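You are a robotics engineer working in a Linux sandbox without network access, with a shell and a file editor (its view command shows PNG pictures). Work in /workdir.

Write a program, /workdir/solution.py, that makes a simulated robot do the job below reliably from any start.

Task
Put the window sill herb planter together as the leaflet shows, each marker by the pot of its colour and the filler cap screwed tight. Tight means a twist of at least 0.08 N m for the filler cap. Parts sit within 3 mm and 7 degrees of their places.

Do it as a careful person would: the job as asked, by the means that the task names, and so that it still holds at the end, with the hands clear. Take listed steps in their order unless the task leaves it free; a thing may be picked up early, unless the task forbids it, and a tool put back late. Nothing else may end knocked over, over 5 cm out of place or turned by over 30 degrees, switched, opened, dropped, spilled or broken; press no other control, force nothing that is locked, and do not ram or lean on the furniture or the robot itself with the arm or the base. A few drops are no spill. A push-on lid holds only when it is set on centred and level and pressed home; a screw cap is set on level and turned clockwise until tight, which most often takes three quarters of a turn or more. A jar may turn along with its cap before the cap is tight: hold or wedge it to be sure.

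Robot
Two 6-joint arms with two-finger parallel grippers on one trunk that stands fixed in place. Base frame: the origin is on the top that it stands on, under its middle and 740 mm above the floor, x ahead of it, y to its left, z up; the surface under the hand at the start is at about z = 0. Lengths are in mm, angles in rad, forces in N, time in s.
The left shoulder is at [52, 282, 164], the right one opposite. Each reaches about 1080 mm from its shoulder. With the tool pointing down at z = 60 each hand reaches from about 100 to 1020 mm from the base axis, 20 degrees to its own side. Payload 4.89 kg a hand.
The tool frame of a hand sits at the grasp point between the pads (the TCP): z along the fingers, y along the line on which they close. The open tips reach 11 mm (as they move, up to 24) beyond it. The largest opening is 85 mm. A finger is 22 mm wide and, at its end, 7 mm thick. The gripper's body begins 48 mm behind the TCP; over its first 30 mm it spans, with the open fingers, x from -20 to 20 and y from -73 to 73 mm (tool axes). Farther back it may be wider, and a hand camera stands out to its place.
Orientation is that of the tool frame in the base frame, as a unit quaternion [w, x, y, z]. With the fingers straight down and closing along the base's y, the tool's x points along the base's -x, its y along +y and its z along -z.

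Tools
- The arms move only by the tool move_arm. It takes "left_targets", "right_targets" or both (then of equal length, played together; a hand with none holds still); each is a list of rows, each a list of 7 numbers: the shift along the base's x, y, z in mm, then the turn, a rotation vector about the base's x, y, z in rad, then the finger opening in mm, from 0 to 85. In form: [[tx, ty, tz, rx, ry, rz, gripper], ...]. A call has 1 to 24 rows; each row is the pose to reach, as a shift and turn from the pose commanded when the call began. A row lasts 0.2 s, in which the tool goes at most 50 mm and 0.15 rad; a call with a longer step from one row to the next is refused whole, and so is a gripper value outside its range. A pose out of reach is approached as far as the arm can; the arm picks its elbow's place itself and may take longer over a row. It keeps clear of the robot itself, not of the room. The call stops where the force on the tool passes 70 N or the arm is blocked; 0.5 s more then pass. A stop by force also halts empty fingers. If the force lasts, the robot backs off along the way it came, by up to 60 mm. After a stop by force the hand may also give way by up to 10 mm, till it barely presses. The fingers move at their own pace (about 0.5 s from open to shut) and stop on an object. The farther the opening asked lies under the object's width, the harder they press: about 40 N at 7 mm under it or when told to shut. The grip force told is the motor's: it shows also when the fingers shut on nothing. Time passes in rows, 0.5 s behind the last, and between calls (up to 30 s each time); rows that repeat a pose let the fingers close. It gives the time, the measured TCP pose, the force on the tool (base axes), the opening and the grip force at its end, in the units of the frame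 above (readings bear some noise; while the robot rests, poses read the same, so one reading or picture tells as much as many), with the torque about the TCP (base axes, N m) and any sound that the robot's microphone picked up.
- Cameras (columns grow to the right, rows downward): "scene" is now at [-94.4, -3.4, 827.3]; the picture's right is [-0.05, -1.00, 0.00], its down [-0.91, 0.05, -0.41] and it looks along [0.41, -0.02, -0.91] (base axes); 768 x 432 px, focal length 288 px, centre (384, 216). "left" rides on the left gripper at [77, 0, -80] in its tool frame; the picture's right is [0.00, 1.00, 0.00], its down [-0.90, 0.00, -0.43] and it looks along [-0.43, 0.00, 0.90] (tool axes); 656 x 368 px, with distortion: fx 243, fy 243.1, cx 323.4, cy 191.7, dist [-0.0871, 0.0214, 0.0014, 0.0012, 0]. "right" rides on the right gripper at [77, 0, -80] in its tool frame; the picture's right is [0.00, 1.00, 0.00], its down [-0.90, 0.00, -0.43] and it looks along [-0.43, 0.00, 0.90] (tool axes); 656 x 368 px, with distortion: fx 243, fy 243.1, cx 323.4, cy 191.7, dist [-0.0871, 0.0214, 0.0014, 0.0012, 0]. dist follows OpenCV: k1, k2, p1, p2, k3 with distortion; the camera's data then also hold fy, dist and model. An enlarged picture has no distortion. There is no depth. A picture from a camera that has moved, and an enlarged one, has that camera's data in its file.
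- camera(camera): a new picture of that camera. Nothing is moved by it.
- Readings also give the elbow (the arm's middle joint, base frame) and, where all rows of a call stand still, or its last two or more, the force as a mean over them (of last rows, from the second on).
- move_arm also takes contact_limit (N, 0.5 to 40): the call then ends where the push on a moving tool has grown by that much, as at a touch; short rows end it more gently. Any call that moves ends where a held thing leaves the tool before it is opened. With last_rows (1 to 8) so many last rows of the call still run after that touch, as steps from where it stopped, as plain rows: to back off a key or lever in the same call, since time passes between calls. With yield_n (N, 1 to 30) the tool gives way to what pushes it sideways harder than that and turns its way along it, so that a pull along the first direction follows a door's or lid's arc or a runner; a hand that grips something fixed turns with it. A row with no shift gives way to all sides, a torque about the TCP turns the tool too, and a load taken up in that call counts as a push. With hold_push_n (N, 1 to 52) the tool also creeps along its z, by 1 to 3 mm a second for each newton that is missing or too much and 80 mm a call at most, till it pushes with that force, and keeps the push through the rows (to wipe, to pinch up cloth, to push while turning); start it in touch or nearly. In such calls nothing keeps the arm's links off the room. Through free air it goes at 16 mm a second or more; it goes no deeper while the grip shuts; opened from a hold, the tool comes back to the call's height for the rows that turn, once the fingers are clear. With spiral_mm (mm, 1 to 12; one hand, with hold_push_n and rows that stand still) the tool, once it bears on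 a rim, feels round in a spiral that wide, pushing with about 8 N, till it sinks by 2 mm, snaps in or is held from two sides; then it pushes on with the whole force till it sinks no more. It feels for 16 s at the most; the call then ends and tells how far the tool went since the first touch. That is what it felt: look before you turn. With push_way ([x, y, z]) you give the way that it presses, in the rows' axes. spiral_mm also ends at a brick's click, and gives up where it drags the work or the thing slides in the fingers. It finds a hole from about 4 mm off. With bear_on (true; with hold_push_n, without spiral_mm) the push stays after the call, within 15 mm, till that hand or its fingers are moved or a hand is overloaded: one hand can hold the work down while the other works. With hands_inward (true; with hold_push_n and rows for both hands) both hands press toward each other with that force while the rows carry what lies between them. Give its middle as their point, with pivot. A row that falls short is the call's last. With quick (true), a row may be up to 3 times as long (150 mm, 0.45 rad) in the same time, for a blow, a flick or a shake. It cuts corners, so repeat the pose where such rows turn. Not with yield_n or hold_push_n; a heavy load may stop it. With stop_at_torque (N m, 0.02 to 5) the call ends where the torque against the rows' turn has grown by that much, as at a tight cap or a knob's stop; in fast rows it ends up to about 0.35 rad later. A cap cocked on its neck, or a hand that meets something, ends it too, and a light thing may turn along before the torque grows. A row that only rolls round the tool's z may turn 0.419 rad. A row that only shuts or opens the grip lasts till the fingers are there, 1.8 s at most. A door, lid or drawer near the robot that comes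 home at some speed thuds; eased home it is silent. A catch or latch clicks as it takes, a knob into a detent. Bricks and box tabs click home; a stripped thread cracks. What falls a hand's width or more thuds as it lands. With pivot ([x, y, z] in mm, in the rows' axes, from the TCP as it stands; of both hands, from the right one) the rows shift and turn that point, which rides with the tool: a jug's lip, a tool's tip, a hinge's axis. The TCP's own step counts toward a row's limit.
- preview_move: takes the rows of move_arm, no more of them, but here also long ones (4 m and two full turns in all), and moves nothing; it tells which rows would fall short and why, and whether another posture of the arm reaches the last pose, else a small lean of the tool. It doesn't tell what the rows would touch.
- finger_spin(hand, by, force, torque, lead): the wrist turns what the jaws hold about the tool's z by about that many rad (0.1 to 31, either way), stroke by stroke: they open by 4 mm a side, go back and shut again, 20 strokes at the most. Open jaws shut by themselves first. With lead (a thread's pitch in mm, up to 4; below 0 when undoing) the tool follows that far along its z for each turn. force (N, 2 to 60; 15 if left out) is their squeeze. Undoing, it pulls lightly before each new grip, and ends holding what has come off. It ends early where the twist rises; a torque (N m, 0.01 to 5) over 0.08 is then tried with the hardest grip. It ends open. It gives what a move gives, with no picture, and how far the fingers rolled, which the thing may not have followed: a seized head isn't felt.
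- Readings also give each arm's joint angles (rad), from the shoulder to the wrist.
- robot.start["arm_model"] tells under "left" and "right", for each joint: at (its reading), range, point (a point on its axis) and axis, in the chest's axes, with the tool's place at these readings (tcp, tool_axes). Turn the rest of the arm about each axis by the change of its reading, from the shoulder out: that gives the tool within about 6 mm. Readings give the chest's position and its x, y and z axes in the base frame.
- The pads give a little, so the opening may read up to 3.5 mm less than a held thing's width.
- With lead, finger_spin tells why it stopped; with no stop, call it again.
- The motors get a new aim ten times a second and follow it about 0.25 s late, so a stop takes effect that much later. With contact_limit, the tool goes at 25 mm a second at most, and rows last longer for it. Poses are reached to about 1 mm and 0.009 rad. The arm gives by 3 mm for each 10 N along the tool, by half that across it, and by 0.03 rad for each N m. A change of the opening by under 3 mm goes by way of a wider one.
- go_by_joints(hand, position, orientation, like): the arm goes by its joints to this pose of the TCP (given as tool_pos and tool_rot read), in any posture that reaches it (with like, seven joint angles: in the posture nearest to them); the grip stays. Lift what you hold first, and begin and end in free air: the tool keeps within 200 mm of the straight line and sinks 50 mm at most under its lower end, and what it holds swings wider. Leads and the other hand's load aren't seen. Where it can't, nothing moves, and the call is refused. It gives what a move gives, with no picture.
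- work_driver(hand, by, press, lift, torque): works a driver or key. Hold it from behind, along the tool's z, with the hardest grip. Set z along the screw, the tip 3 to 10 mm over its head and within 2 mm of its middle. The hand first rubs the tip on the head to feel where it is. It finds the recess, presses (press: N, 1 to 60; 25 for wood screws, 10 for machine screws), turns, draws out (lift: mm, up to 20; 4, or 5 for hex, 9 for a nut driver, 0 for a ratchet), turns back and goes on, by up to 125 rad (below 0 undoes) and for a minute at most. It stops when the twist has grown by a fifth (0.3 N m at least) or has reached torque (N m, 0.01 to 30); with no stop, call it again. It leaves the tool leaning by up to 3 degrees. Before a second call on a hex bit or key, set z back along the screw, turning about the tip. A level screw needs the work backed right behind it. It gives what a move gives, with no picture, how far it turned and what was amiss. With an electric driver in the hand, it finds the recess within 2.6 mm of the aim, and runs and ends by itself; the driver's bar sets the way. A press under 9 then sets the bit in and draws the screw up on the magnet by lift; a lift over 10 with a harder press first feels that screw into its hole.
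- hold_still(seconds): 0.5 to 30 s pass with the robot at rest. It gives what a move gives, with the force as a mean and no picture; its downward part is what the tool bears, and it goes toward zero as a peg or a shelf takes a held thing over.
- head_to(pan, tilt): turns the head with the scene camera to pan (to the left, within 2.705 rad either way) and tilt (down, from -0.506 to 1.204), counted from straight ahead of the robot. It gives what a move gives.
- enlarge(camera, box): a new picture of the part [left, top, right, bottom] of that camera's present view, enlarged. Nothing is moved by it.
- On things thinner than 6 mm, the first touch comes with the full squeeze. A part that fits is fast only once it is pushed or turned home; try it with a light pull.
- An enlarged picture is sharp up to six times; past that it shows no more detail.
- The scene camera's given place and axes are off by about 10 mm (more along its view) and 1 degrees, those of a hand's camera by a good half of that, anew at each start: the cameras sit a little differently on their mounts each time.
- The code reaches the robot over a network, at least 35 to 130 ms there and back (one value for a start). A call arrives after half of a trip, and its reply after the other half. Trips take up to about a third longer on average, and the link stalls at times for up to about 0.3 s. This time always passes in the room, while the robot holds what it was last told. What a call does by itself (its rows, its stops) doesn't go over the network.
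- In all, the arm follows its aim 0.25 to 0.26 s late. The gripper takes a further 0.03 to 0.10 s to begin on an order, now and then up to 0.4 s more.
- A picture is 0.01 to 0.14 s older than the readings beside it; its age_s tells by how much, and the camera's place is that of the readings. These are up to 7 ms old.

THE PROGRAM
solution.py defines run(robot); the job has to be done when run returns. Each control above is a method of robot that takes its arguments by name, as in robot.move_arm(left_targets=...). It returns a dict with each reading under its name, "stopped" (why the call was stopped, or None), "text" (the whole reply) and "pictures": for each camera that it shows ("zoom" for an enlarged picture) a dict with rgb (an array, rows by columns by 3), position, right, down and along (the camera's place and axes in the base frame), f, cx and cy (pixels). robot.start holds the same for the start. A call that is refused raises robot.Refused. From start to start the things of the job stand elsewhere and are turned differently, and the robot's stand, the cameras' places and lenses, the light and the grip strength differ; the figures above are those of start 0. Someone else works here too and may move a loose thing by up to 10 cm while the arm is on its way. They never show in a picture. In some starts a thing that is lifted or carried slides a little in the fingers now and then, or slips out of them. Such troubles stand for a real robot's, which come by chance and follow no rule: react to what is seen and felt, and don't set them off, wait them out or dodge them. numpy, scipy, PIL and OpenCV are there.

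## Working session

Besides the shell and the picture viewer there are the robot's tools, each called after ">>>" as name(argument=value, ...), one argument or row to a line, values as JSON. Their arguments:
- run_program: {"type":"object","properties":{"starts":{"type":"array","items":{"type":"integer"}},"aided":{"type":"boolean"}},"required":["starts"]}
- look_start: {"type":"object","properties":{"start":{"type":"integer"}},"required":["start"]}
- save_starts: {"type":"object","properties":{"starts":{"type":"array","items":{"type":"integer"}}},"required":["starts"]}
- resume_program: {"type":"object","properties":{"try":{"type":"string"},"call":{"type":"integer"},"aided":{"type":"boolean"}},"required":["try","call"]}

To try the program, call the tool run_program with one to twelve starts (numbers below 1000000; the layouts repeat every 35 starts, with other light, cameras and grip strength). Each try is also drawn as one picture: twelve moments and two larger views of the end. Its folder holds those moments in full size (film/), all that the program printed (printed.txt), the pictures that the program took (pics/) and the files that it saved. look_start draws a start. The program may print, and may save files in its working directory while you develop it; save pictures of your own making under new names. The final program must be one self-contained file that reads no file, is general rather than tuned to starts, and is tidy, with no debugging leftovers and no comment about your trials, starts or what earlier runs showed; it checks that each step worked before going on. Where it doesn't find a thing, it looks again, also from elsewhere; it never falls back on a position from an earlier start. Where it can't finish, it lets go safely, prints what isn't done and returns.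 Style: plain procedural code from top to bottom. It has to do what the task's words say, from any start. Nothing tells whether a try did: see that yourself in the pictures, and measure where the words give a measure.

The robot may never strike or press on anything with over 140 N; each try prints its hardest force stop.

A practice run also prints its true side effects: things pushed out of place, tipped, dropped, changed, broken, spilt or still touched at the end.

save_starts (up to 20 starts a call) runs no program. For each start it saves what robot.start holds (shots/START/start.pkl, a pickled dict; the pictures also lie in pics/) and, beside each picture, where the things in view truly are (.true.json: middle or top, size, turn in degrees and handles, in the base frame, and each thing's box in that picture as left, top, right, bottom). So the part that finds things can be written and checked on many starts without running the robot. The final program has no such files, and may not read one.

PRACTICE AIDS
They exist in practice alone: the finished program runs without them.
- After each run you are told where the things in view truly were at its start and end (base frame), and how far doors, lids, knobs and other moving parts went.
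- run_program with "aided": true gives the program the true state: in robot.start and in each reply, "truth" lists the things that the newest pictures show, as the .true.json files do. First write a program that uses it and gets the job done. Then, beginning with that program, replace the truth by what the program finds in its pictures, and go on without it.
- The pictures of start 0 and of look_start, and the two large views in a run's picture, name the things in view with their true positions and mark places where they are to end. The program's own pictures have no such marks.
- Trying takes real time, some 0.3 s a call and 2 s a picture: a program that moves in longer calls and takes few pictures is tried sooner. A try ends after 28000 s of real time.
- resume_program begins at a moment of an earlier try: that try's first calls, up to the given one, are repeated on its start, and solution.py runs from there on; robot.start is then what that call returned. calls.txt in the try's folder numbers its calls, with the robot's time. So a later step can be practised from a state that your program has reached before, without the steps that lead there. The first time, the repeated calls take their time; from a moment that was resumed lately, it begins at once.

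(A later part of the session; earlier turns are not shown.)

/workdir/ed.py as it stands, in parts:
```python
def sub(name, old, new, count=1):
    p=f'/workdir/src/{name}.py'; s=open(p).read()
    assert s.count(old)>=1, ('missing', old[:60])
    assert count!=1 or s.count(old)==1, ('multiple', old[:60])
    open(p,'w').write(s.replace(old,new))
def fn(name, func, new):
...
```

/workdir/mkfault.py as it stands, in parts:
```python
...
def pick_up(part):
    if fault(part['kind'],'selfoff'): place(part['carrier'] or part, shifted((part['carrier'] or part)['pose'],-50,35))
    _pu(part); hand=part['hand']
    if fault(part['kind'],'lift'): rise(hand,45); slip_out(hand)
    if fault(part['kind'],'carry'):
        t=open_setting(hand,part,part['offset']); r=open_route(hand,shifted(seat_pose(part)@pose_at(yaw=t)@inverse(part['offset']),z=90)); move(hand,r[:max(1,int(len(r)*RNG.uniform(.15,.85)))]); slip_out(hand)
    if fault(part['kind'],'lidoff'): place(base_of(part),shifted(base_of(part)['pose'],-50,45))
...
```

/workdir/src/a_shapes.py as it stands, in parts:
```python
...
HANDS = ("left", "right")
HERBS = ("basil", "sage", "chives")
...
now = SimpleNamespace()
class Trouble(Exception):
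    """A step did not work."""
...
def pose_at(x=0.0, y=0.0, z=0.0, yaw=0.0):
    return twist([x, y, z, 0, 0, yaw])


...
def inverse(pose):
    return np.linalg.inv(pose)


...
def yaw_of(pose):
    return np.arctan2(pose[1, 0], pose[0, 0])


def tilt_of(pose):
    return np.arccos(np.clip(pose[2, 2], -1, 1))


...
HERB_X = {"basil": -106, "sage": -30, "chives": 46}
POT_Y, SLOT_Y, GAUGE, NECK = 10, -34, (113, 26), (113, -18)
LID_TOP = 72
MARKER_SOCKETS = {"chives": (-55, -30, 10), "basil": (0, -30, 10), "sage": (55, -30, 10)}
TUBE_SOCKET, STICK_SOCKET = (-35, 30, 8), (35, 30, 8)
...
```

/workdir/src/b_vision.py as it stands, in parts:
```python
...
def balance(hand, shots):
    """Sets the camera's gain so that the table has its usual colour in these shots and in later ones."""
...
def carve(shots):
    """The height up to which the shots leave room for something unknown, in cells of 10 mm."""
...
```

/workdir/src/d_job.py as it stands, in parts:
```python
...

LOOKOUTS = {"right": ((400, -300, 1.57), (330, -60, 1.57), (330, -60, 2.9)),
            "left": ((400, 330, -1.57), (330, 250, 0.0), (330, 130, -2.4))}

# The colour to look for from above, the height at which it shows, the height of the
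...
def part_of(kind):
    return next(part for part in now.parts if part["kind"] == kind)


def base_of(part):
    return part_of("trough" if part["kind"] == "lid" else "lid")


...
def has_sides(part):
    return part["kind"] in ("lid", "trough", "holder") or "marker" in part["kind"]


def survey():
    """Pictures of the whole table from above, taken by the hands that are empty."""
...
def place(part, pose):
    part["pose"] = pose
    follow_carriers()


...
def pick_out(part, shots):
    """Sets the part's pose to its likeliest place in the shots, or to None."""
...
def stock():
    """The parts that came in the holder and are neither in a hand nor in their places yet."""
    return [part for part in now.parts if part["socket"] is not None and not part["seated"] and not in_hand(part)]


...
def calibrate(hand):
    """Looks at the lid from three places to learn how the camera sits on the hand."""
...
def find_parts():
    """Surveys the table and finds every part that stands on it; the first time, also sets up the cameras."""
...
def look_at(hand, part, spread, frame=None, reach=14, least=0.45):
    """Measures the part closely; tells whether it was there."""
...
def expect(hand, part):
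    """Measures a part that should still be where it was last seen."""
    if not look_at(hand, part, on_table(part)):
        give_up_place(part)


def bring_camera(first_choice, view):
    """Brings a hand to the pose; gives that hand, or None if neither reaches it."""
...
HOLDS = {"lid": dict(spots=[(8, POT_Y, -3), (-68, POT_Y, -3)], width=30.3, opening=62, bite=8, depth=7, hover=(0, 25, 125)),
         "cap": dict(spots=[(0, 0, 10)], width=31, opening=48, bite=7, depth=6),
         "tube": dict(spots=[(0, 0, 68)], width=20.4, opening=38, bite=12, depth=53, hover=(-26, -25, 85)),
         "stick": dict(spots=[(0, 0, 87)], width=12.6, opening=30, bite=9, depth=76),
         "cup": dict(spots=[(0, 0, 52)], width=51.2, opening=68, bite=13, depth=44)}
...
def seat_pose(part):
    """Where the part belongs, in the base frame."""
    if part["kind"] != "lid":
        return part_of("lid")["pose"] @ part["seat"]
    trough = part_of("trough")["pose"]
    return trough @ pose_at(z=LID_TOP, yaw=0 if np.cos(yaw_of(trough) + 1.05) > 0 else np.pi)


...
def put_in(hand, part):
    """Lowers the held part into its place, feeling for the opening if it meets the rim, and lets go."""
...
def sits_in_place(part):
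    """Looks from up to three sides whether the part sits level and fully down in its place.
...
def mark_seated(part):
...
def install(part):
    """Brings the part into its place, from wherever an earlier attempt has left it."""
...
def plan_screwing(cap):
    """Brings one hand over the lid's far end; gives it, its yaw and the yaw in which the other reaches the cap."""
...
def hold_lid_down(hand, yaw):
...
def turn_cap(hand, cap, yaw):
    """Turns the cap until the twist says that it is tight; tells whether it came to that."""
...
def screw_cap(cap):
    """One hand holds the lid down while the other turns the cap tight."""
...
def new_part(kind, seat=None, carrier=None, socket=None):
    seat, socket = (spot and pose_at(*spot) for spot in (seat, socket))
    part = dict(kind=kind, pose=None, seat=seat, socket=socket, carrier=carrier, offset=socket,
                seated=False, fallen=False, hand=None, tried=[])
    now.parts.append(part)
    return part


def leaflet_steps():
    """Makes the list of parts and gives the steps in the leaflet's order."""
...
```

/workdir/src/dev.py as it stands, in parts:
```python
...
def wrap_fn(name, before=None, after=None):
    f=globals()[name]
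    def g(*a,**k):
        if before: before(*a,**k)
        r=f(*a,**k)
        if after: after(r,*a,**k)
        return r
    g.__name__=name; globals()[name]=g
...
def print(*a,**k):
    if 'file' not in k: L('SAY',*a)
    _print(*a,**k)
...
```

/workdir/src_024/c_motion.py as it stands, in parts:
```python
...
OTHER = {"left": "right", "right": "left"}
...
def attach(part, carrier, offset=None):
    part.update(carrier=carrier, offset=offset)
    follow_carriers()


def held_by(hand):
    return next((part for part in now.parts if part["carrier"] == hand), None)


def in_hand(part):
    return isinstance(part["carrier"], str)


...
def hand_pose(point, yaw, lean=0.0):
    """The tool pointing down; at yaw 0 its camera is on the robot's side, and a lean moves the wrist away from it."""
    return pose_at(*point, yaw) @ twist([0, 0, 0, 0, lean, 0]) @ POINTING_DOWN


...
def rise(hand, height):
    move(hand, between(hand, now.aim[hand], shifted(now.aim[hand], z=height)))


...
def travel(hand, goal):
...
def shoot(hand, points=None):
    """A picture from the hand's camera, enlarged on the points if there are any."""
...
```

```bash
cd /workdir && sed -n 341,700p src/d_job.py; cat build.py; cat src/dev.py
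```

```text
        if in_reach(hand, poses):
            return move(hand, poses)


def lay_down(hand, part):
    """Lays a fallen part down where the lid has left the table free, turned so that it is easy to grip."""
    x, y = np.clip(part_of("lid")["home"][:2, 3], [170, -150], [260, 150])
    obstacles = obstacles_near(np.array([x, y]), part)
    at_origin = shifted(part["pose"], *-middle_of(part)[:2], -skin(part)[:, 2].min())
    ways = []
    for yaw in YAWS:
        laid = dict(part, pose=pose_at(x, y, yaw=yaw) @ at_origin)
        home, grasp = laid["pose"] @ inverse(part["offset"]), grasp_pose(laid, part["spot"], *grips(laid)[0])
        cost = sum(crowding(pose, HOLDS[part["kind"]]["opening"], obstacles) + strain(hand, pose) for pose in (home, grasp))
        ways.append((cost, home))
    part["home"] = min(ways, key=lambda way: way[0])[1]
    put_back(hand, part)


def pick_up(part):
    """Looks at the part once more from just above, grips it and lifts it."""
    hold = HOLDS[part["kind"]]
    if part["fallen"]:
        examine(part)
    hand, grasp = plan_grasp(part)
    clear = skin(part)[:, 2].max() - lowest_tip(grasp_pose(part, *grasp), hold["width"]) + 12
    travel(hand, shifted(grasp_pose(part, *grasp), z=max(clear + 20, 75)))
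    expect(hand, part)
    settle(hand, shifted(grasp_pose(part, *grasp), z=clear), within=1.5)
    expect(hand, part)
    goal = grasp_pose(part, *grasp)
    correct(hand, shifted(goal, z=clear), within=0.8)
    if feel_down(hand, tool(hand)[2, 3] - goal[2, 3], force=5, stride=5) and tool(hand)[2, 3] > goal[2, 3] + 2.5:
        raise Trouble(f"the fingers met something on their way to the {part['kind']}")
    correct(hand, goal, within=0.8)
    set_grip(hand, 0)
    if abs(opening_of(hand) - hold["width"]) > 3.5:
        set_grip(hand, hold["opening"])
        raise Trouble(f"the fingers missed the {part['kind']}")
    offset = inverse(tool(hand)) @ part["pose"]
    part.update(hand=hand, home=tool(hand), spot=grasp[0], seated=False, fallen=False, tried=[])
    attach(part, hand, shifted(offset, y=-apply(offset, grasp[0])[1]))
    move(hand, between(hand, now.aim[hand], shifted(now.aim[hand], z=30), stride=8))
    if part["kind"] == "lid":
        measure_hold(hand, part)
        draw_clear(hand, part)
    if abs(grasp[2]) > STEEPEST_LEAN:
        lay_down(hand, part)
        pick_up(part)


# ---------------------------------------------------------------- putting in

def measure_hold(hand, part):
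    """Measures how the part sits in the fingers, where it may have slid or tipped."""
    shot = shoot(hand, np.vstack([skin(part), skin(part) - [0, 0, 20]]))
    pivot = pose_at(*apply(part["pose"], part["spot"]), heading(tool(hand)))
    spread = [0.4, 0.3, 5, 0.01, 0.08, 0.01 * has_sides(part)]
    slips = [(0, 0, z, 0, 0) for z in (6, -6, -12, -18, -24)] + [(x, 0, 0, 0, 0) for x in (-4, 4)]
    slips += [(0, 0, -3, 0, tip) for tip in (-0.2, 0.2, -0.4, 0.4)]
    if part["kind"] == "lid":
        spread = [3, 1, 5, 0.05, 0.08, 0.05]
        slips += [(0, 0, -2, sag, 0) for sag in (-0.12, 0.12, -0.24, 0.24, -0.36, 0.36)]
    pose, quality = best_fit(part, shot, spread, pivot, 7)
    for slip in slips if quality < 0.7 else ():
        frame = pivot @ twist([*slip, 0])
        slid = dict(part, self=part, pose=frame @ inverse(pivot) @ part["pose"])
        other, agreement = best_fit(slid, shot, spread, frame, 7)
        if agreement > quality + 0.05:
            pose, quality = other, agreement
    if quality > 0.35:
        attach(part, hand, inverse(tool(hand)) @ pose)


def aim_at_seat(hand, part):
    """Brings the held part over its place and measures both; gives the tool's pose with the part seated."""
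    hold, base = HOLDS[part["kind"]], base_of(part)
    make_room_for(hand)
    turn = open_setting(hand, part, part["offset"])
    if turn is None:
        put_back(hand, part)
        raise Trouble(f"the {hand} hand does not reach the place of the {part['kind']}")
    goal = seat_pose(part) @ pose_at(yaw=turn) @ inverse(part["offset"])
    travel(hand, shifted(goal, *seat_pose(part)[:3, :3] @ hold.get("hover", (0, 0, hold["depth"] + 32))))
    measure_hold(hand, part)
    expect(hand, base)
    return seat_pose(part) @ pose_at(yaw=turn) @ inverse(part["offset"])


def put_in(hand, part):
    """Lowers the held part into its place, feeling for the opening if it meets the rim, and lets go."""
    depth = HOLDS[part["kind"]]["depth"]
    entered = depth - min(depth / 2, 6)
    for _ in range(3):
        goal = aim_at_seat(hand, part)
        settle(hand, shifted(goal, z=depth + 25), part["offset"][:3, 3], within=1)
        if not feel_down(hand, 22, force=4):
            correct(hand, shifted(goal, z=depth + 3), part["offset"][:3, 3])
            feel_down(hand, depth + 8, force=4)
        if entered < tool(hand)[2, 3] - goal[2, 3] < depth + 4:
            feel_down(hand, depth + 8, force=9)
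        if entered < tool(hand)[2, 3] - goal[2, 3] < depth + 4:
            follow(hand, [now.aim[hand]] * 3, hold_push_n=8, spiral_mm=4, push_way=[0, 0, -1])
        gap = tool(hand)[2, 3] - goal[2, 3]
        if gap <= entered:
            if gap > 2:
                feel_down(hand, gap + 3, force=7)
            return let_go(hand, part)
        rise(hand, 25)
    raise Trouble(f"the {part['kind']} does not go in")


def let_go(hand, part):
    width = opening_of(hand)
    attach(part, None)
    set_grip(hand, min(width + (22 if part["kind"] == "lid" else 9), 85))
    move(hand, between(hand, now.aim[hand], shifted(now.aim[hand], z=24), stride=8)
         + between(hand, shifted(now.aim[hand], z=24), shifted(now.aim[hand], z=70)))


def put_back(hand, part):
    travel(hand, shifted(part["home"], z=50))
    feel_down(hand, 55, force=5)
    let_go(hand, part)


def sits_in_place(part):
    """Looks from up to three sides whether the part sits level and fully down in its place.

    If it does not, the part keeps the pose in which it was seen, or None."""
    kind, lid = part["kind"], part_of("lid")
    attach(part, None)
    if kind == "lid":
        rest = seat_pose(part) if part["pose"] is None else part["pose"]
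        rest, spread = pose_at(*rest[:2, 3], LID_TOP, yaw_of(rest)), [5, 5, 5, 0.05, 0.05, 0.05]
    else:
        rest, spread = seat_pose(part), [0.4, 0.4, 5, 0.015, 0.015, 0.02 * has_sides(part)]
    seen = None
    for swing in (0, 0.6, -0.6):
        place(part, rest)
        view = hand_pose([*rest[:2, 3], 205 if kind == "lid" else 185], yaw_of(lid["pose"]) + np.pi / 2 + swing)
        hand = bring_camera(part["hand"], view @ pose_at(x=45))
        if hand is None:
            continue
        if kind != "lid":
            expect(hand, lid)
            rest = part["pose"] = seat_pose(part)
        if look_at(hand, part, spread, rest @ pose_at(z=HOLDS[kind]["depth"]), 7, 0.75 if kind == "cap" else 0.45):
            off = inverse(rest) @ part["pose"]
            if off[2, 3] < -5:
                continue
            if off[2, 3] < (2.5 if kind in ("lid", "cap") else 4.5) and tilt_of(off) < (0.012 if kind == "lid" else 0.1):
                mark_seated(part)
                return True
            seen = part["pose"]
    part["seated"] = False
    place(part, seen)
    return False


def mark_seated(part):
    part["seated"] = True
    if part["kind"] == "lid":
        part["pose"] = pose_at(*part["pose"][:2, 3], LID_TOP, yaw_of(part["pose"]))
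        attach(part_of("trough"), part, pose_at(z=-LID_TOP))
    else:
        attach(part, part_of("lid"), part["seat"])


def locate(part):
    if part["pose"] is None:
        find_parts()
    if part["pose"] is None:
        raise Trouble(f"the {part['kind']} was not found")


def install(part):
    """Brings the part into its place, from wherever an earlier attempt has left it."""
    locate(base_of(part))
    if not in_hand(part):
        if part["pose"] is None and part["hand"] is not None and sits_in_place(part):
            return
        locate(part)
        pick_up(part)
    put_in(part["hand"], part)
    if not sits_in_place(part):
        raise Trouble(f"the {part['kind']} does not sit in its place")


# ---------------------------------------------------------------- screwing the cap

HOLD_DOWN_SPOT = (-136, -22)
CAP_SPOT = (0, 0, 9)


def plan_screwing(cap):
    """Brings one hand over the lid's far end; gives it, its yaw and the yaw in which the other reaches the cap."""
    lid = part_of("lid")
    facing = yaw_of(lid["pose"]) + np.pi / 2
    plans = []
    for helper in HANDS:
        for helper_yaw in (facing - 0.8, facing + np.pi + 0.8):
            for yaw in (np.pi / 2, -np.pi / 2):
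                over = hand_pose(apply(lid["pose"], [*HOLD_DOWN_SPOT, 60]), helper_yaw)
                grasp = grasp_pose(cap, CAP_SPOT, yaw, 0)
                crossed = SIDE[helper] * (grasp[1, 3] - over[1, 3])
                plans.append((strain(helper, over) + strain(OTHER[helper], grasp) + crossed / 10, helper, helper_yaw, yaw))
    for _, helper, helper_yaw, yaw in sorted(plans):
        now.grip[helper], now.grip[OTHER[helper]] = 0, 46
        make_room_for(helper)
        over = hand_pose(apply(lid["pose"], [*HOLD_DOWN_SPOT, 60]), helper_yaw)
        if open_route(helper, shifted(over, z=-35)):
            travel(helper, over)
            if open_route(OTHER[helper], grasp_pose(cap, CAP_SPOT, yaw, 0)):
                return helper, helper_yaw, yaw
    raise Trouble("the hands do not reach the cap and the lid together")


def hold_lid_down(hand, yaw):
    lid = part_of("lid")
    expect(hand, lid)
    settle(hand, hand_pose(apply(lid["pose"], [*HOLD_DOWN_SPOT, fingertip(0) + 5]), yaw), within=1.5)
    if not feel_down(hand, 10, force=3, stride=2):
        raise Trouble("the lid was not felt")
    follow(hand, [now.aim[hand]] * 4, hold_push_n=12, bear_on=True)


def turn_cap(hand, cap, yaw):
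    """Turns the cap until the twist says that it is tight; tells whether it came to that."""
    travel(hand, shifted(grasp_pose(cap, CAP_SPOT, yaw, 0), z=70))
    expect(hand, part_of("lid"))
    goal = grasp_pose(cap, CAP_SPOT, yaw, 0)
    settle(hand, shifted(goal, z=22), within=0.8)
    feel_down(hand, tool(hand)[2, 3] - goal[2, 3], force=5)
    correct(hand, goal)
    for _ in range(4):
        reply = note(now.robot.finger_spin(hand=hand, by=9, force=20, torque=0.15, lead=3))
        now.aim[hand] = tool(hand)
        if reply["stopped"]:
            break
    set_grip(hand, 48)
    rise(hand, 70)
    return "torque" in (reply["stopped"] or "")


def screw_cap(cap):
    """One hand holds the lid down while the other turns the cap tight."""
    locate(part_of("lid"))
    helper, helper_yaw, yaw = plan_screwing(cap)
    hold_lid_down(helper, helper_yaw)
    now.busy.discard(helper)
    try:
        tight = turn_cap(OTHER[helper], cap, yaw)
    finally:
        now.busy.add(helper)
        rise(helper, 60)
    cap.update(hand=OTHER[helper], seat=pose_at(*NECK, 0))
    if not sits_in_place(cap) or not tight:
        raise Trouble("the cap did not come tight")


# ---------------------------------------------------------------- the job

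def new_part(kind, seat=None, carrier=None, socket=None):
    seat, socket = (spot and pose_at(*spot) for spot in (seat, socket))
    part = dict(kind=kind, pose=None, seat=seat, socket=socket, carrier=carrier, offset=socket,
                seated=False, fallen=False, hand=None, tried=[])
    now.parts.append(part)
    return part


def leaflet_steps():
    """Makes the list of parts and gives the steps in the leaflet's order."""
    lid = new_part("lid")
    new_part("trough")
    holder = new_part("holder")
    cap = new_part("cap", (*NECK, 6))
    gauge = [new_part("tube", (*GAUGE, -53), holder, TUBE_SOCKET), new_part("stick", (*GAUGE, -48), holder, STICK_SOCKET)]
    markers = [new_part(herb + " marker", (HERB_X[herb], SLOT_Y, -18), holder, MARKER_SOCKETS[herb])
               for herb in ("chives", "sage", "basil")]
    pots = [new_part(herb + " pot", (HERB_X[herb], POT_Y, -35)) for herb in HERBS]
    cups = [new_part("cup", (x, POT_Y, -44)) for x in reversed(HERB_X.values())]
    return [(install, lid), (install, cap), (screw_cap, cap)] + [(install, part) for part in gauge + cups + pots + markers]


def attempt(step, part):
    """Tries a step several times; tells whether it worked."""
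    for _ in range(9):
        try:
            step(part)
            return True
        except (Trouble, now.robot.Refused) as trouble:
            print(f"{part['kind']}: {trouble}")
    return False


def clear_hand(hand):
    """Puts back what the hand still holds and moves it out of the way."""
    part = held_by(hand)
    try:
        if part is not None:
            put_back(hand, part)
        park(hand)
    except (Trouble, now.robot.Refused) as trouble:
        print(f"The {hand} hand is not clear: {trouble}")


def run(robot):
    now.robot, now.readings, now.parts = robot, dict(robot.start), []
    now.gain, now.calibrated, now.busy, now.found_empty = {}, set(), set(HANDS), []
    now.mount = {hand: np.eye(4) for hand in HANDS}
    now.aim = {hand: tool(hand) for hand in HANDS}
    now.grip = {hand: 85 for hand in HANDS}
    now.lens = {hand: dict(robot.start["pictures"][hand]) for hand in HANDS}
    for hand, lens in now.lens.items():
        lens["place"] = inverse(tool(hand)) @ camera_frame(lens)
    now.unknown = np.full((len(ROOM_X), len(ROOM_Y)), ROOM_Z[-1], np.float32)

    steps = leaflet_steps()
    while steps and attempt(*steps[0]):
        steps.pop(0)
    for hand in sorted(HANDS, key=lambda hand: hand not in now.busy):
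        clear_hand(hand)
    for step, part in steps:
        print(f"Not done: {step.__name__.replace('_', ' ')}" + (f" the {part['kind']}" if step is install else ""))
    if not steps:
        print("The planter is put together.")
import sys
s=''.join(open(f'/workdir/src/{n}.py').read() for n in('a_shapes','b_vision','c_motion','d_job'))
if 'final' not in sys.argv: s+=open('/workdir/src/dev.py').read()
for a in sys.argv[1:]:
    if a.endswith('.py'): s+=open(a).read()
compile(s,'solution.py','exec'); open('/workdir/solution.py','w').write(s); print(len(s.split('\n')),'lines')


# ================= development wrapper (not part of the final program)
import pickle, time, traceback, copy
np.set_printoptions(suppress=True, linewidth=200, precision=1)
DEV = dict(log=open("dev.txt", "w"), fits=[], truth=[], n=0, shots=0)
NAME = {'trough':'planter trough','lid':'planter lid','holder':'parts holder','cap':'filler cap','tube':'gauge tube','stick':'float stick','cup':'wick cup'}
def L(*a):
    print(f"[{DEV['n']} {now.readings.get('clock',0):.0f}s]", *a, file=DEV['log'], flush=True)
def true_of(part, pose):
    ts=[t for t in DEV['truth'] if t['name']==NAME.get(part['kind'],part['kind'])]
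    if not ts or pose is None: return ''
    pts=skin(dict(kind=part['kind'],pose=pose)); c=(pts.min(0)+pts.max(0))/2
    t=min(ts,key=lambda t:np.linalg.norm(np.array(t['centre'])-c))
    y=f" dyaw {np.degrees(wrap(yaw_of(pose)-np.radians(t['yaw']))):.1f}" if has_sides(part) else ''
    return f"err {c[:2]-t['centre'][:2]} dfoot {pts[:,2].min()-t['foot_top_z'][0]:.1f}{y} tilt {np.degrees(tilt_of(pose)):.1f}/{t['tilt']} true {t['centre']}"
class Spy:
    def __init__(s, r): s.r=r; s.start=r.start; s.Refused=r.Refused
    def __getattr__(s, name):
        def call(**kw):
            try: rep=getattr(s.r,name)(**kw)
            except s.r.Refused as e:
                L('REFUSED',name,e); raise
            if name!='preview_move': DEV['n']+=1
            if rep.get('truth') and name in('enlarge','camera'): DEV['truth']=rep['truth']
            extra=[l[:230] for l in rep['text'].split('\n') if l and not l.startswith(('clock','left_','right_','chest','head','left joints','right joints','truth','zoom','picture'))]
            opts={k:v for k,v in kw.items() if not k.endswith('targets')}
            if name=='preview_move':
                if 'every row' not in rep['text']: L('   preview',list(kw)[0][0],np.array(list(kw.values())[0][-1]),rep['text'][:200].replace('\n',' '))
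            elif name!='enlarge':
                h='left' if 'left_targets' in kw or kw.get('hand')=='left' else 'right'
                if opts or extra or rep['stopped']:
                    L('   ',name,h[0],opts,np.array(rep[h+'_tool_pos']),'w',rep[h+'_width'],'F',rep[h+'_force'],[e for e in extra if 'changed by as much' not in e],'TOUCH' if 'changed by as much' in str(rep['stopped']) else '')
            return rep
        return call
def wrap_fn(name, before=None, after=None):
    f=globals()[name]
    def g(*a,**k):
        if before: before(*a,**k)
        r=f(*a,**k)
        if after: after(r,*a,**k)
        return r
    g.__name__=name; globals()[name]=g
def lite(parts): return [dict(kind=p['kind'],pose=p['pose'],seated=p['seated']) for p in parts]
def after_fit(r, *a, **k):
    DEV['q']=r[1]; DEV['pose']=r[0] if not DEV.get('qs') or r[1]>max(DEV['qs']) else DEV['pose']; DEV.setdefault('qs',[]).append(round(float(r[1]),2))
def keep(tag, part, init):
    s=DEV['shot']; DEV['fits'].append(dict(tag=tag,kind=part['kind'],index=[p is part for p in now.parts].index(True),init=init,pose=part['pose'],shot=s['id'],parts=lite(now.parts),truth=DEV['truth'],qs=DEV['qs'],n=DEV['n'],spot=part.get('spot')))
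def after_shot(r, hand, picture, *a):
    r['id']=len(DEV.setdefault('pics',[])); DEV['shot']=r
    DEV['pics'].append(dict({k:v for k,v in r.items() if k!='rgb'},png=cv2.imencode('.png',picture['rgb'])[1],truth=DEV['truth'],n=DEV['n']))
def pre(hand, part, *a, **k): DEV['init']=part['pose']; DEV['qs']=[]; DEV['off']=part['offset']
def after_look(r, hand, part, *a, **k):
    L('  look',hand[0],part['kind'],'OK' if r else 'FAIL',DEV['qs'],'moved',DEV['pose'][:3,3]-DEV['init'][:3,3],true_of(part,DEV['pose']),'#',DEV['shot']['id']); keep('look',part,DEV['init'])
def after_hold(r, hand, part):
    L('  hold',part['kind'],DEV['qs'],'w',opening_of(hand),'moved',part['pose'][:3,3]-DEV['init'][:3,3],true_of(part,part['pose']),'#',DEV['shot']['id']); keep('hold',part,DEV['init'])
wrap_fn('best_fit',after=after_fit); wrap_fn('new_shot',after=after_shot); wrap_fn('look_at',pre,after_look); wrap_fn('measure_hold',pre,after_hold)
wrap_fn('pick_out',after=lambda r,p,s:L(' found',p['kind'],None if p['pose'] is None else true_of_all(p,s)))
def true_of_all(p,shots):
    t=DEV['truth']; DEV['truth']=[x for s in shots for x in DEV['pics'][s['id']]['truth']]; o=true_of(p,p['pose']) or p['pose'][:3,3]; DEV['truth']=t; return o
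wrap_fn('fit_mount',after=lambda r,h,l,s:L(' mount',h,round(r,2),now.mount[h][:3,3],turn_between(np.eye(4),now.mount[h])*1000,'lid',l['pose'][:2,3],np.degrees(yaw_of(l['pose'])).round(2)))
wrap_fn('plan_grasp',after=lambda r,p:L(' plan',p['kind'],p['pose'][:3,3],r[0],r[1][0],'yaw',round(np.degrees(r[1][1])),'lean',r[1][2]))
wrap_fn('install',before=lambda p:L('INSTALL',p['kind'])); wrap_fn('screw_cap',before=lambda p:L('SCREW'))
wrap_fn('aim_at_seat',after=lambda r,h,p:L('  goal',r[:3,3],'yaw',round(np.degrees(heading(r)))))
wrap_fn('pick_up',after=lambda r,p:L('  gripped',opening_of(p['hand']),now.readings[p['hand']+'_gripper_force']))
def pre_att(part,shots): DEV['init']=part['pose']
def after_att(r,part,shots):
    L('  attitude',part['kind'],round(r[1],2),true_of(part,r[0]),'#',[s['id'] for s in shots]); DEV.setdefault('atts',[]).append(dict(kind=part['kind'],index=[p is part for p in now.parts].index(True),init=part['pose'],pose=r[0],ids=[s['id'] for s in shots],parts=lite(now.parts),truth=DEV['truth']))
wrap_fn('best_attitude',after=after_att); wrap_fn('lay_down',before=lambda h,p:L('LAY DOWN'))
wrap_fn('survey',after=lambda r:DEV.setdefault('surveys',[]).append(dict(ids=[s['id'] for s in r],parts=[dict(q,free=p['carrier'] is None,hand=p['hand']) for p,q in zip(now.parts,lite(now.parts))])))
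_print=print
def print(*a,**k):
    if 'file' not in k: L('SAY',*a)
    _print(*a,**k)
core_run=run
def run(robot):
    t0=time.time(); now.readings={}
    try: core_run(Spy(robot))
    except Exception:
        L(traceback.format_exc()); _print(traceback.format_exc()[-600:])
    L('real',round(time.time()-t0))
    pickle.dump(dict(atts=DEV.get('atts'),surveys=DEV.get('surveys'),fits=DEV['fits'],pics=DEV.get('pics'),gain=getattr(now,'gain',0),mount=getattr(now,'mount',0),unknown=now.unknown),open('dev.pkl','wb'))
```

```bash
cd /workdir && ls runs | tail -20; cat show.py; grep -n "marker" runs/026_start3/dev.txt | tail -20
```

```text
024_start41
024_start42
024_start43
024_start44
024_start45
024_start46
024_start47
024_start48
024_start49
024_start50
024_start51
024_start53
025_start0
025_start3
025_start5
025_start9
026_start1
026_start13
026_start3
026_start9
"""python3 show.py RUN id id ... : overlays of logged fits"""
from off import *
def load(run):
    d=pickle.load(open(f'/workdir/runs/{run}/dev.pkl','rb')); now.gain=d['gain']; now.mount=d['mount']; now.calibrated=set(HANDS); now.unknown=d['unknown']; return d
def shot_of(d,i):
    s=dict(d['pics'][i]); s['rgb']=cv2.imdecode(s['png'],1).astype(np.float32)*now.gain[s['hand']]; return s
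def setup(d,f):
    now.parts=[dict(p,carrier=None) for p in f['parts']]; return now.parts[f['index']], shot_of(d,f['shot'])
if __name__=='__main__':
    ims=[]
    for a in sys.argv[1:]:
        if '_' in a: d=load(a); continue
        fs=[f for f in d['fits'] if f['shot']==int(a)]
        if fs:
            part,s=setup(d,fs[0]); part['pose']=part['pose'] if part['pose'] is not None else fs[0]['init']; im=draw(s,[part])
        else: im=np.ascontiguousarray(np.clip(shot_of(d,int(a))['rgb']*1.15,0,255).astype(np.uint8)[...,::-1])
        cv2.putText(im,a,(4,16),0,.6,(255,255,255),2); ims.append(im)
    mont(ims,'/workdir/v/m.png',min(3,len(ims)),520)
230:[429 716s]   look r sage marker OK [0.93] moved [0.3 0.3 0. ] err [1.  0.3] dfoot 0.0 dyaw -0.1 tilt 0.0/0 true [410.0, -338.0, 30.0] # 121
233:[435 725s]   hold sage marker [0.96] w 34.3 moved [ 0.4  0.  -0.5] err [1.5 0.4] dfoot -0.8 dyaw -0.2 tilt 0.9/0 true [356.0, 64.0, 123.0] # 122
239:[448 737s]   look r sage marker OK [0.95] moved [ 0.2 -0.   0.3] err [0.2 0.4] dfoot 0.2 dyaw -0.3 tilt 1.0/0 true [358.0, 66.0, 74.0] # 125
240:[448 737s] INSTALL basil marker
241:[448 737s]  plan basil marker [ 400.2 -283.5   10. ] right (0, 0, 31) yaw 90 lean 0
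242:[450 741s]   look r basil marker OK [0.9] moved [ 1.1  0.1 -0. ] err [1.3 0.5] dfoot -0.0 dyaw 0.2 tilt 0.0/0 true [400.0, -284.0, 30.0] # 126
243:[452 742s]   look r basil marker OK [0.92] moved [-0.2 -0.4 -0. ] err [1.1 0.1] dfoot -0.0 dyaw 0.1 tilt 0.0/0 true [400.0, -284.0, 30.0] # 127
246:[457 749s] SAY INJECT basil marker carry
248:[460 753s] SAY basil marker: the basil marker left the fingers
249:[460 753s] INSTALL basil marker
251:[463 755s]   look r basil marker FAIL [0.0] moved [ 0.  0. -0.] err [-11.1 302.5] dfoot 54.0 dyaw -8.3 tilt 0.0/90 true [371.0, -160.0, 2.0] # 129
253:[466 758s]   look r basil marker FAIL [0.0] moved [-0.  0. -0.] err [-10.8 301.9] dfoot 54.0 dyaw -8.2 tilt 0.0/90 true [371.0, -160.0, 2.0] # 131
255:[469 761s]   look r basil marker FAIL [0.0] moved [-0. -0.  0.] err [-11.2 302. ] dfoot 54.0 dyaw -8.2 tilt 0.0/90 true [371.0, -160.0, 2.0] # 133
258:[484 788s]  found basil marker err [-0.6 -0.5] dfoot -0.0 dyaw -0.1 tilt 90.0/90 true [371.0, -160.0, 2.0]
259:[492 811s]   attitude basil marker 0.89 err [-0.5 -0.4] dfoot 0.3 dyaw -0.6 tilt 89.9/90 true [371.0, -160.0, 2.0] # [140, 141, 142]
260:[492 811s]  plan basil marker [ 390.9 -157.2    2.5] right (0, 0, 31) yaw 90 lean -0.7998333126382973
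261:[496 829s]   look r basil marker OK [1.0] moved [-0.   0.2 -0. ] err [-0.6 -0.3] dfoot 0.3 dyaw 179.6 tilt 89.9/90 true [371.0, -160.0, 2.0] # 143
262:[498 830s]   look r basil marker OK [0.99] moved [ 0.2 -0.2 -0. ] err [-0.4 -0.5] dfoot 0.3 dyaw 179.5 tilt 89.9/90 true [371.0, -160.0, 2.0] # 144
265:[506 846s]   hold basil marker [0.64, 0.65, 0.43, 0.44, 0.49, 0.21, 0.59, 0.72, 0.66, 0.67, 0.7, 0.73] w 34.0 moved [2.4 0.4 0.8] err [3.1 0.1] dfoot 0.6 dyaw -179.3 tilt 3.2/0 true [357.0, 137.0, 124.0] # 145
273:[519 860s]   look r basil marker OK [0.95] moved [ 0.2 -0.2  0.1] err [1.2 0.2] dfoot 0.1 dyaw -179.7 tilt 0.9/0 true [359.0, 142.0, 74.0] # 148
```

```bash
cd /workdir && python3 show.py 026_start3 125 126 143 144 145 148
```

```text
(no output)
```

View /workdir/v/m.png

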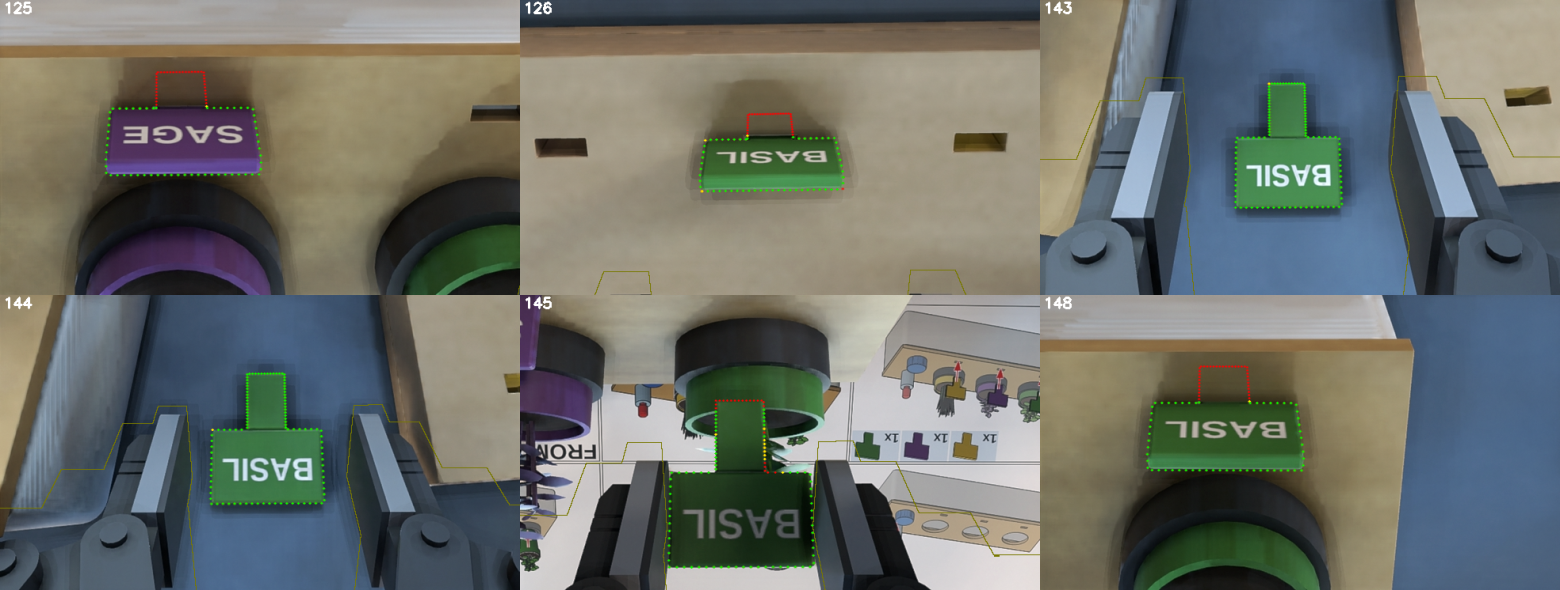

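```bash
cd /workdir && cp -r src src_026 && cat ed.py && cat > e1.py <<'EOF'
from ed import *
sub('d_job','''LOOKOUTS = {"right": ((400, -300, 1.57), (330, -60, 1.57), (330, -60, 2.9)),
            "left": ((400, 330, -1.57), (330, 250, 0.0), (330, 130, -2.4))}
''','''# Where the hands look from (x, y and yaw); the last three serve when the first three do not show a part.
LOOKOUTS = {"right": ((400, -300, 1.57), (330, -60, 1.57), (330, -60, 2.9),
                      (330, -130, 2.4), (330, -250, 0.0), (380, -120, -1.2)),
            "left": ((400, 330, -1.57), (330, 250, 0.0), (330, 130, -2.4),
                     (330, 60, -2.9), (330, 60, -1.57), (380, 120, 1.2))}
''')
fn('d_job','survey','''def survey(views):
    """Pictures of the whole table from above; each hand that is empty takes that many."""
    shots = []
    for hand, lookouts in LOOKOUTS.items():
        if held_by(hand) is None:
            now.grip[hand] = 0
            for x, y, yaw in lookouts[:views]:
                travel(hand, hand_pose([x, y, 380], yaw))
                shots.append(shoot(hand))
            if hand not in now.gain:
                balance(hand, shots[-views:])
    return shots
''')
fn('d_job','find_parts','''def find_parts(views):
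    """Surveys the table and finds every part that stands on it; the first time, also sets up the cameras."""
    shots, lid = survey(views), part_of("lid")
    if len(now.calibrated) < 2:
        pick_out(lid, shots)
        for hand in HANDS * 2:
            if hand not in now.calibrated and lid["pose"] is not None:
                calibrate(hand)
        if len(now.calibrated) < 2:
            return place(lid, None)
    whole = not any(in_hand(part) for part in now.parts)
    loose = [part for part in now.parts if part["carrier"] is None and (whole or part["pose"] is None)
             and (part["kind"] != "holder" or stock())]
    for part in loose:
        place(part, None)
    for part in loose:
        pick_out(part, shots)
    if whole:
        now.unknown = carve(shots)


def locate(*parts):
    """Makes sure that the parts' places are known, looking again and from more sides where one is not."""
    for views in (3, 6):
        if any(part["pose"] is None for part in parts):
            find_parts(views)
    for part in parts:
        if part["pose"] is None:
            raise Trouble(f"the {part['kind']} was not found")
''')
sub('d_job','''def locate(part):
    if part["pose"] is None:
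        find_parts()
    if part["pose"] is None:
        raise Trouble(f"the {part['kind']} was not found")


''','')
fn('d_job','install','''def install(part):
    """Brings the part into its place, from wherever an earlier attempt has left it."""
    base = base_of(part)
    locate(base)
    if not in_hand(part):
        lost = part["pose"] is None and part["hand"] is not None
        if (lost or part["carrier"] is base) and sits_in_place(part):
            return
        locate(part, base)
        pick_up(part)
    put_in(part["hand"], part)
    if not sits_in_place(part):
        raise Trouble(f"the {part['kind']} does not sit in its place")
''')
fn('d_job','sits_in_place','''def sits_in_place(part):
    """Looks from up to three sides whether the part sits level and fully down in its place.

    If it does not, the part keeps the pose in which it was seen, or None."""
    kind, lid, seen = part["kind"], part_of("lid"), None
    if part is lid:
        rest = seat_pose(part) if part["pose"] is None else part["pose"]
        carrier, rest = None, pose_at(*rest[:2, 3], LID_TOP, yaw_of(rest))
        spread, most_tilt, height = [5, 5, 5, 0.05, 0.05, 0.05], 0.012, 205
    else:
        carrier, rest = lid, seat_pose(part)
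        spread, most_tilt, height = [0.4, 0.4, 5, 0.015, 0.015, 0.02 * has_sides(part)], 0.1, 185
    for swing in (0, 0.6, -0.6):
        part["pose"] = rest
        attach(part, carrier, part["seat"])
        view = hand_pose([*rest[:2, 3], height], yaw_of(lid["pose"]) + np.pi / 2 + swing)
        hand = bring_camera(part["hand"], view @ pose_at(x=45))
        if hand is None:
            continue
        if carrier is lid:
            expect(hand, lid)
            rest = part["pose"]
        if look_at(hand, part, spread, rest @ pose_at(z=HOLDS[kind]["depth"]), 7, 0.75 if kind == "cap" else 0.45):
            off = inverse(rest) @ part["pose"]
            if off[2, 3] < -5:
                continue
            if off[2, 3] < (2.5 if kind in ("lid", "cap") else 4.5) and tilt_of(off) < most_tilt:
                mark_seated(part)
                return True
            seen = part["pose"]
    part.update(seated=False, carrier=None)
    place(part, seen)
    return False
''')
fn('d_job','screw_cap','''def screw_cap(cap):
    """One hand holds the lid down while the other turns the cap tight."""
    locate(part_of("lid"))
    if not cap["seated"]:
        attach(cap, part_of("lid"), CAP_SET_ON)
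        cap["seat"] = CAP_SET_ON
        install(cap)
    helper, helper_yaw, yaw = plan_screwing(cap)
    hold_lid_down(helper, helper_yaw)
    now.busy.discard(helper)
    try:
        tight = turn_cap(OTHER[helper], cap, yaw)
    finally:
        now.busy.add(helper)
        rise(helper, 60)
    cap.update(hand=OTHER[helper], seat=CAP_SCREWED_DOWN)
    if not sits_in_place(cap) or not tight:
        raise Trouble("the cap did not come tight")
''')
sub('d_job','''CAP_SPOT = (0, 0, 9)
''','''CAP_SPOT = (0, 0, 9)
CAP_SET_ON, CAP_SCREWED_DOWN = pose_at(*NECK, 6), pose_at(*NECK, 0)
''')
fn('d_job','new_part','''def new_part(kind, seat=None, holder=None, socket=None):
    """A part with its seat in the lid and, if it comes in the holder, its socket there."""
    socket = pose_at(*socket) if holder else None
    part = dict(kind=kind, pose=None, seat=seat, socket=socket, carrier=holder, offset=socket,
                seated=False, fallen=False, hand=None, tried=[])
    now.parts.append(part)
    return part
''')
fn('d_job','leaflet_steps','''def leaflet_steps():
    """Makes the list of parts and gives the steps in the leaflet's order."""
    lid = new_part("lid")
    new_part("trough")
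    holder = new_part("holder")
    cap = new_part("cap", CAP_SET_ON)
    tube = new_part("tube", pose_at(*GAUGE, -53), holder, TUBE_SOCKET)
    stick = new_part("stick", pose_at(*GAUGE, -48), holder, STICK_SOCKET)
    markers = [new_part(herb + " marker", pose_at(HERB_X[herb], SLOT_Y, -18), holder, MARKER_SOCKETS[herb])
               for herb in reversed(HERBS)]
    pots = [new_part(herb + " pot", pose_at(HERB_X[herb], POT_Y, -35)) for herb in HERBS]
    cups = [new_part("cup", pose_at(HERB_X[herb], POT_Y, -44)) for herb in reversed(HERBS)]
    return ([(install, lid), (install, cap), (screw_cap, cap)]
            + [(install, part) for part in [tube, stick] + cups + pots + markers])
''')
sub('d_job','''        print(f"Not done: {step.__name__.replace('_', ' ')}" + (f" the {part['kind']}" if step is install else ""))
''','''        print(f"Not done: {'putting in' if step is install else 'screwing tight'} the {part['kind']}")
''')
sub('dev',"wrap_fn('survey',after=lambda r:","wrap_fn('survey',after=lambda r,views:")
EOF
python3 e1.py && python3 build.py && awk 'length>120 {print FILENAME":"FNR": "length}' src/[a-d]_*.py; cat mkfault.py
```

```text
def sub(name, old, new, count=1):
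    p=f'/workdir/src/{name}.py'; s=open(p).read()
    assert s.count(old)>=1, ('missing', old[:60])
    assert count!=1 or s.count(old)==1, ('multiple', old[:60])
    open(p,'w').write(s.replace(old,new))
def fn(name, func, new):
    import re
    p=f'/workdir/src/{name}.py'; s=open(p).read()
    m=re.search(r'^def '+func+r'\(.*?(?=^\S|\Z)', s[:], re.S|re.M) 
    start=s.index('def '+func+'('); rest=s[start:]; lines=rest.split('\n'); k=1
    while k<len(lines) and (lines[k]=='' or lines[k][0]==' '): k+=1
    while lines[k-1]=='': k-=1
    end=start+len('\n'.join(lines[:k]))
    open(p,'w').write(s[:start]+new.strip('\n')+s[end:])
1626 lines
src/a_shapes.py:133: 128
src/a_shapes.py:141: 124
src/b_vision.py:191: 138
src/b_vision.py:245: 129
src/b_vision.py:279: 127
src/b_vision.py:281: 125
src/c_motion.py:241: 125
src/c_motion.py:266: 124
src/c_motion.py:277: 125
src/c_motion.py:279: 121
src/d_job.py:73: 126
src/d_job.py:244: 124
src/d_job.py:250: 122
src/d_job.py:367: 124
src/d_job.py:557: 123
"""python3 mkfault.py "{start: {kind: fault}}" -> x4.py ; faults: lift, carry, seat (drop), lidoff, selfoff, cock"""
import sys,pickle
F=eval(sys.argv[1]); ids={tuple(pickle.load(open(f'shots/{n}/start.pkl','rb'))['left_tool_pos']):F[n] for n in F}
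open('x4.py','w').write(f'''
ALLF={ {tuple(float(v) for v in k):v for k,v in ids.items()} }
FAULT={{}}
RNG=None
def fault(kind,name):
    if not DEV.get('init_f'):
        global RNG; RNG=np.random.default_rng(int(abs(now.robot.start['left_tool_pos'][0])*10)+{sys.argv[2] if len(sys.argv)>2 else 0}); DEV['init_f']=1; k=min(ALLF,key=lambda k:np.linalg.norm(np.array(k)-now.robot.start['left_tool_pos'])); FAULT.update(ALLF[k])
    if FAULT.get(kind)==name:
        del FAULT[kind]; L('SAY INJECT',kind,name); return True
def slip_out(hand):
    p=held_by(hand)
    for g in (min(opening_of(hand)+25,85),0):
        now.grip[hand]=g; note(now.robot.move_arm(**{{hand+'_targets':rows_for(hand,[now.aim[hand]]*2)}}))
    check_hold(hand)
_pu=pick_up
def pick_up(part):
    if fault(part['kind'],'selfoff'): place(part['carrier'] or part, shifted((part['carrier'] or part)['pose'],-50,35))
    _pu(part); hand=part['hand']
    if fault(part['kind'],'lift'): rise(hand,45); slip_out(hand)
    if fault(part['kind'],'carry'):
        t=open_setting(hand,part,part['offset']); r=open_route(hand,shifted(seat_pose(part)@pose_at(yaw=t)@inverse(part['offset']),z=90)); move(hand,r[:max(1,int(len(r)*RNG.uniform(.15,.85)))]); slip_out(hand)
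    if fault(part['kind'],'lidoff'): place(base_of(part),shifted(base_of(part)['pose'],-50,45))
_as=aim_at_seat
def aim_at_seat(hand,part):
    g=_as(hand,part)
    if fault(part['kind'],'seat'): slip_out(hand)
    if fault(part['kind'],'cock'): g=seat_pose(part)@twist([0,0,0,0.2,0,0])@inverse(seat_pose(part))@g
    if fault(part['kind'],'aside'): g=shifted(g,7,3)
    if fault(part['kind'],'rim'):
        settle(hand,shifted(g,3.6,0,14)); feel_down(hand,12,force=3); let_go(hand,part); part['pose']=None; raise Trouble('set on the rim')
    return g
_at=attempt
def attempt(step,part):
    if not _at(step,part):
        L('SAY GAVE UP',part['kind'])
        if in_hand(part): clear_hand(part['hand'])
        if part['kind']=='cap' or part['kind']=='lid': return False
        part['seated']=True; attach(part,part_of('lid'),shifted(part['seat'],z=-300))
    return True
''')
```

```bash
cd /workdir && grep -h "look . .* OK" runs/0[12]*/dev.txt | python3 -c "
import sys,re
for l in sys.stdin:
    m=re.search(r'moved \[([^\]]*)\]',l)
    z=float(m.group(1).split()[2])
    if z<-3: print(l.strip()[:170])
"
```

```text
[91 202s]   look r cap OK [0.57, 0.93] moved [ 1.8  1.6 -3.5] err [1.2 0.9] dfoot -5.3 tilt 6.5/0 true [373.0, -153.0, 80.0] # 27
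[237 427s]   look l chives pot OK [0.45] moved [ 0.1 -0.1 -7.6] err [ 0.8 -1.1] dfoot -6.7 tilt 0.4/0 true [411.0, -55.0, 90.0] # 64
[210 351s]   look l cup OK [0.75] moved [ 0.3 -0.4 -3.1] err [ 0.4 -0.9] dfoot -2.2 tilt 0.5/0 true [431.0, 92.0, 57.0] # 56
[235 419s]   look l basil pot OK [0.76] moved [  0.7  -0.  -15.7] err [-63.2 -49.1] dfoot 33.3 tilt 0.1/81 true [459.0, 116.0, 23.0] # 65
[82 132s]   look r cap OK [0.68] moved [-0.  -0.3 -8.4] err [6.4 1. ] dfoot 0.5 tilt 0.3/32 true [365.0, -79.0, 87.0] # 23
[296 533s]   look l basil pot OK [0.77] moved [  0.5   0.5 -15.9] err [  72.2 -169.3] dfoot 33.0 tilt 0.4/81 true [326.0, 252.0, 23.0] # 94
[299 536s]   look l basil pot OK [0.76] moved [  0.5   1.1 -15.7] err [  71.9 -168.8] dfoot 33.3 tilt 0.0/81 true [326.0, 252.0, 23.0] # 96
[302 539s]   look l basil pot OK [0.76] moved [  0.4   0.  -16.1] err [  72.1 -170. ] dfoot 32.8 tilt 0.3/81 true [326.0, 252.0, 23.0] # 98
```

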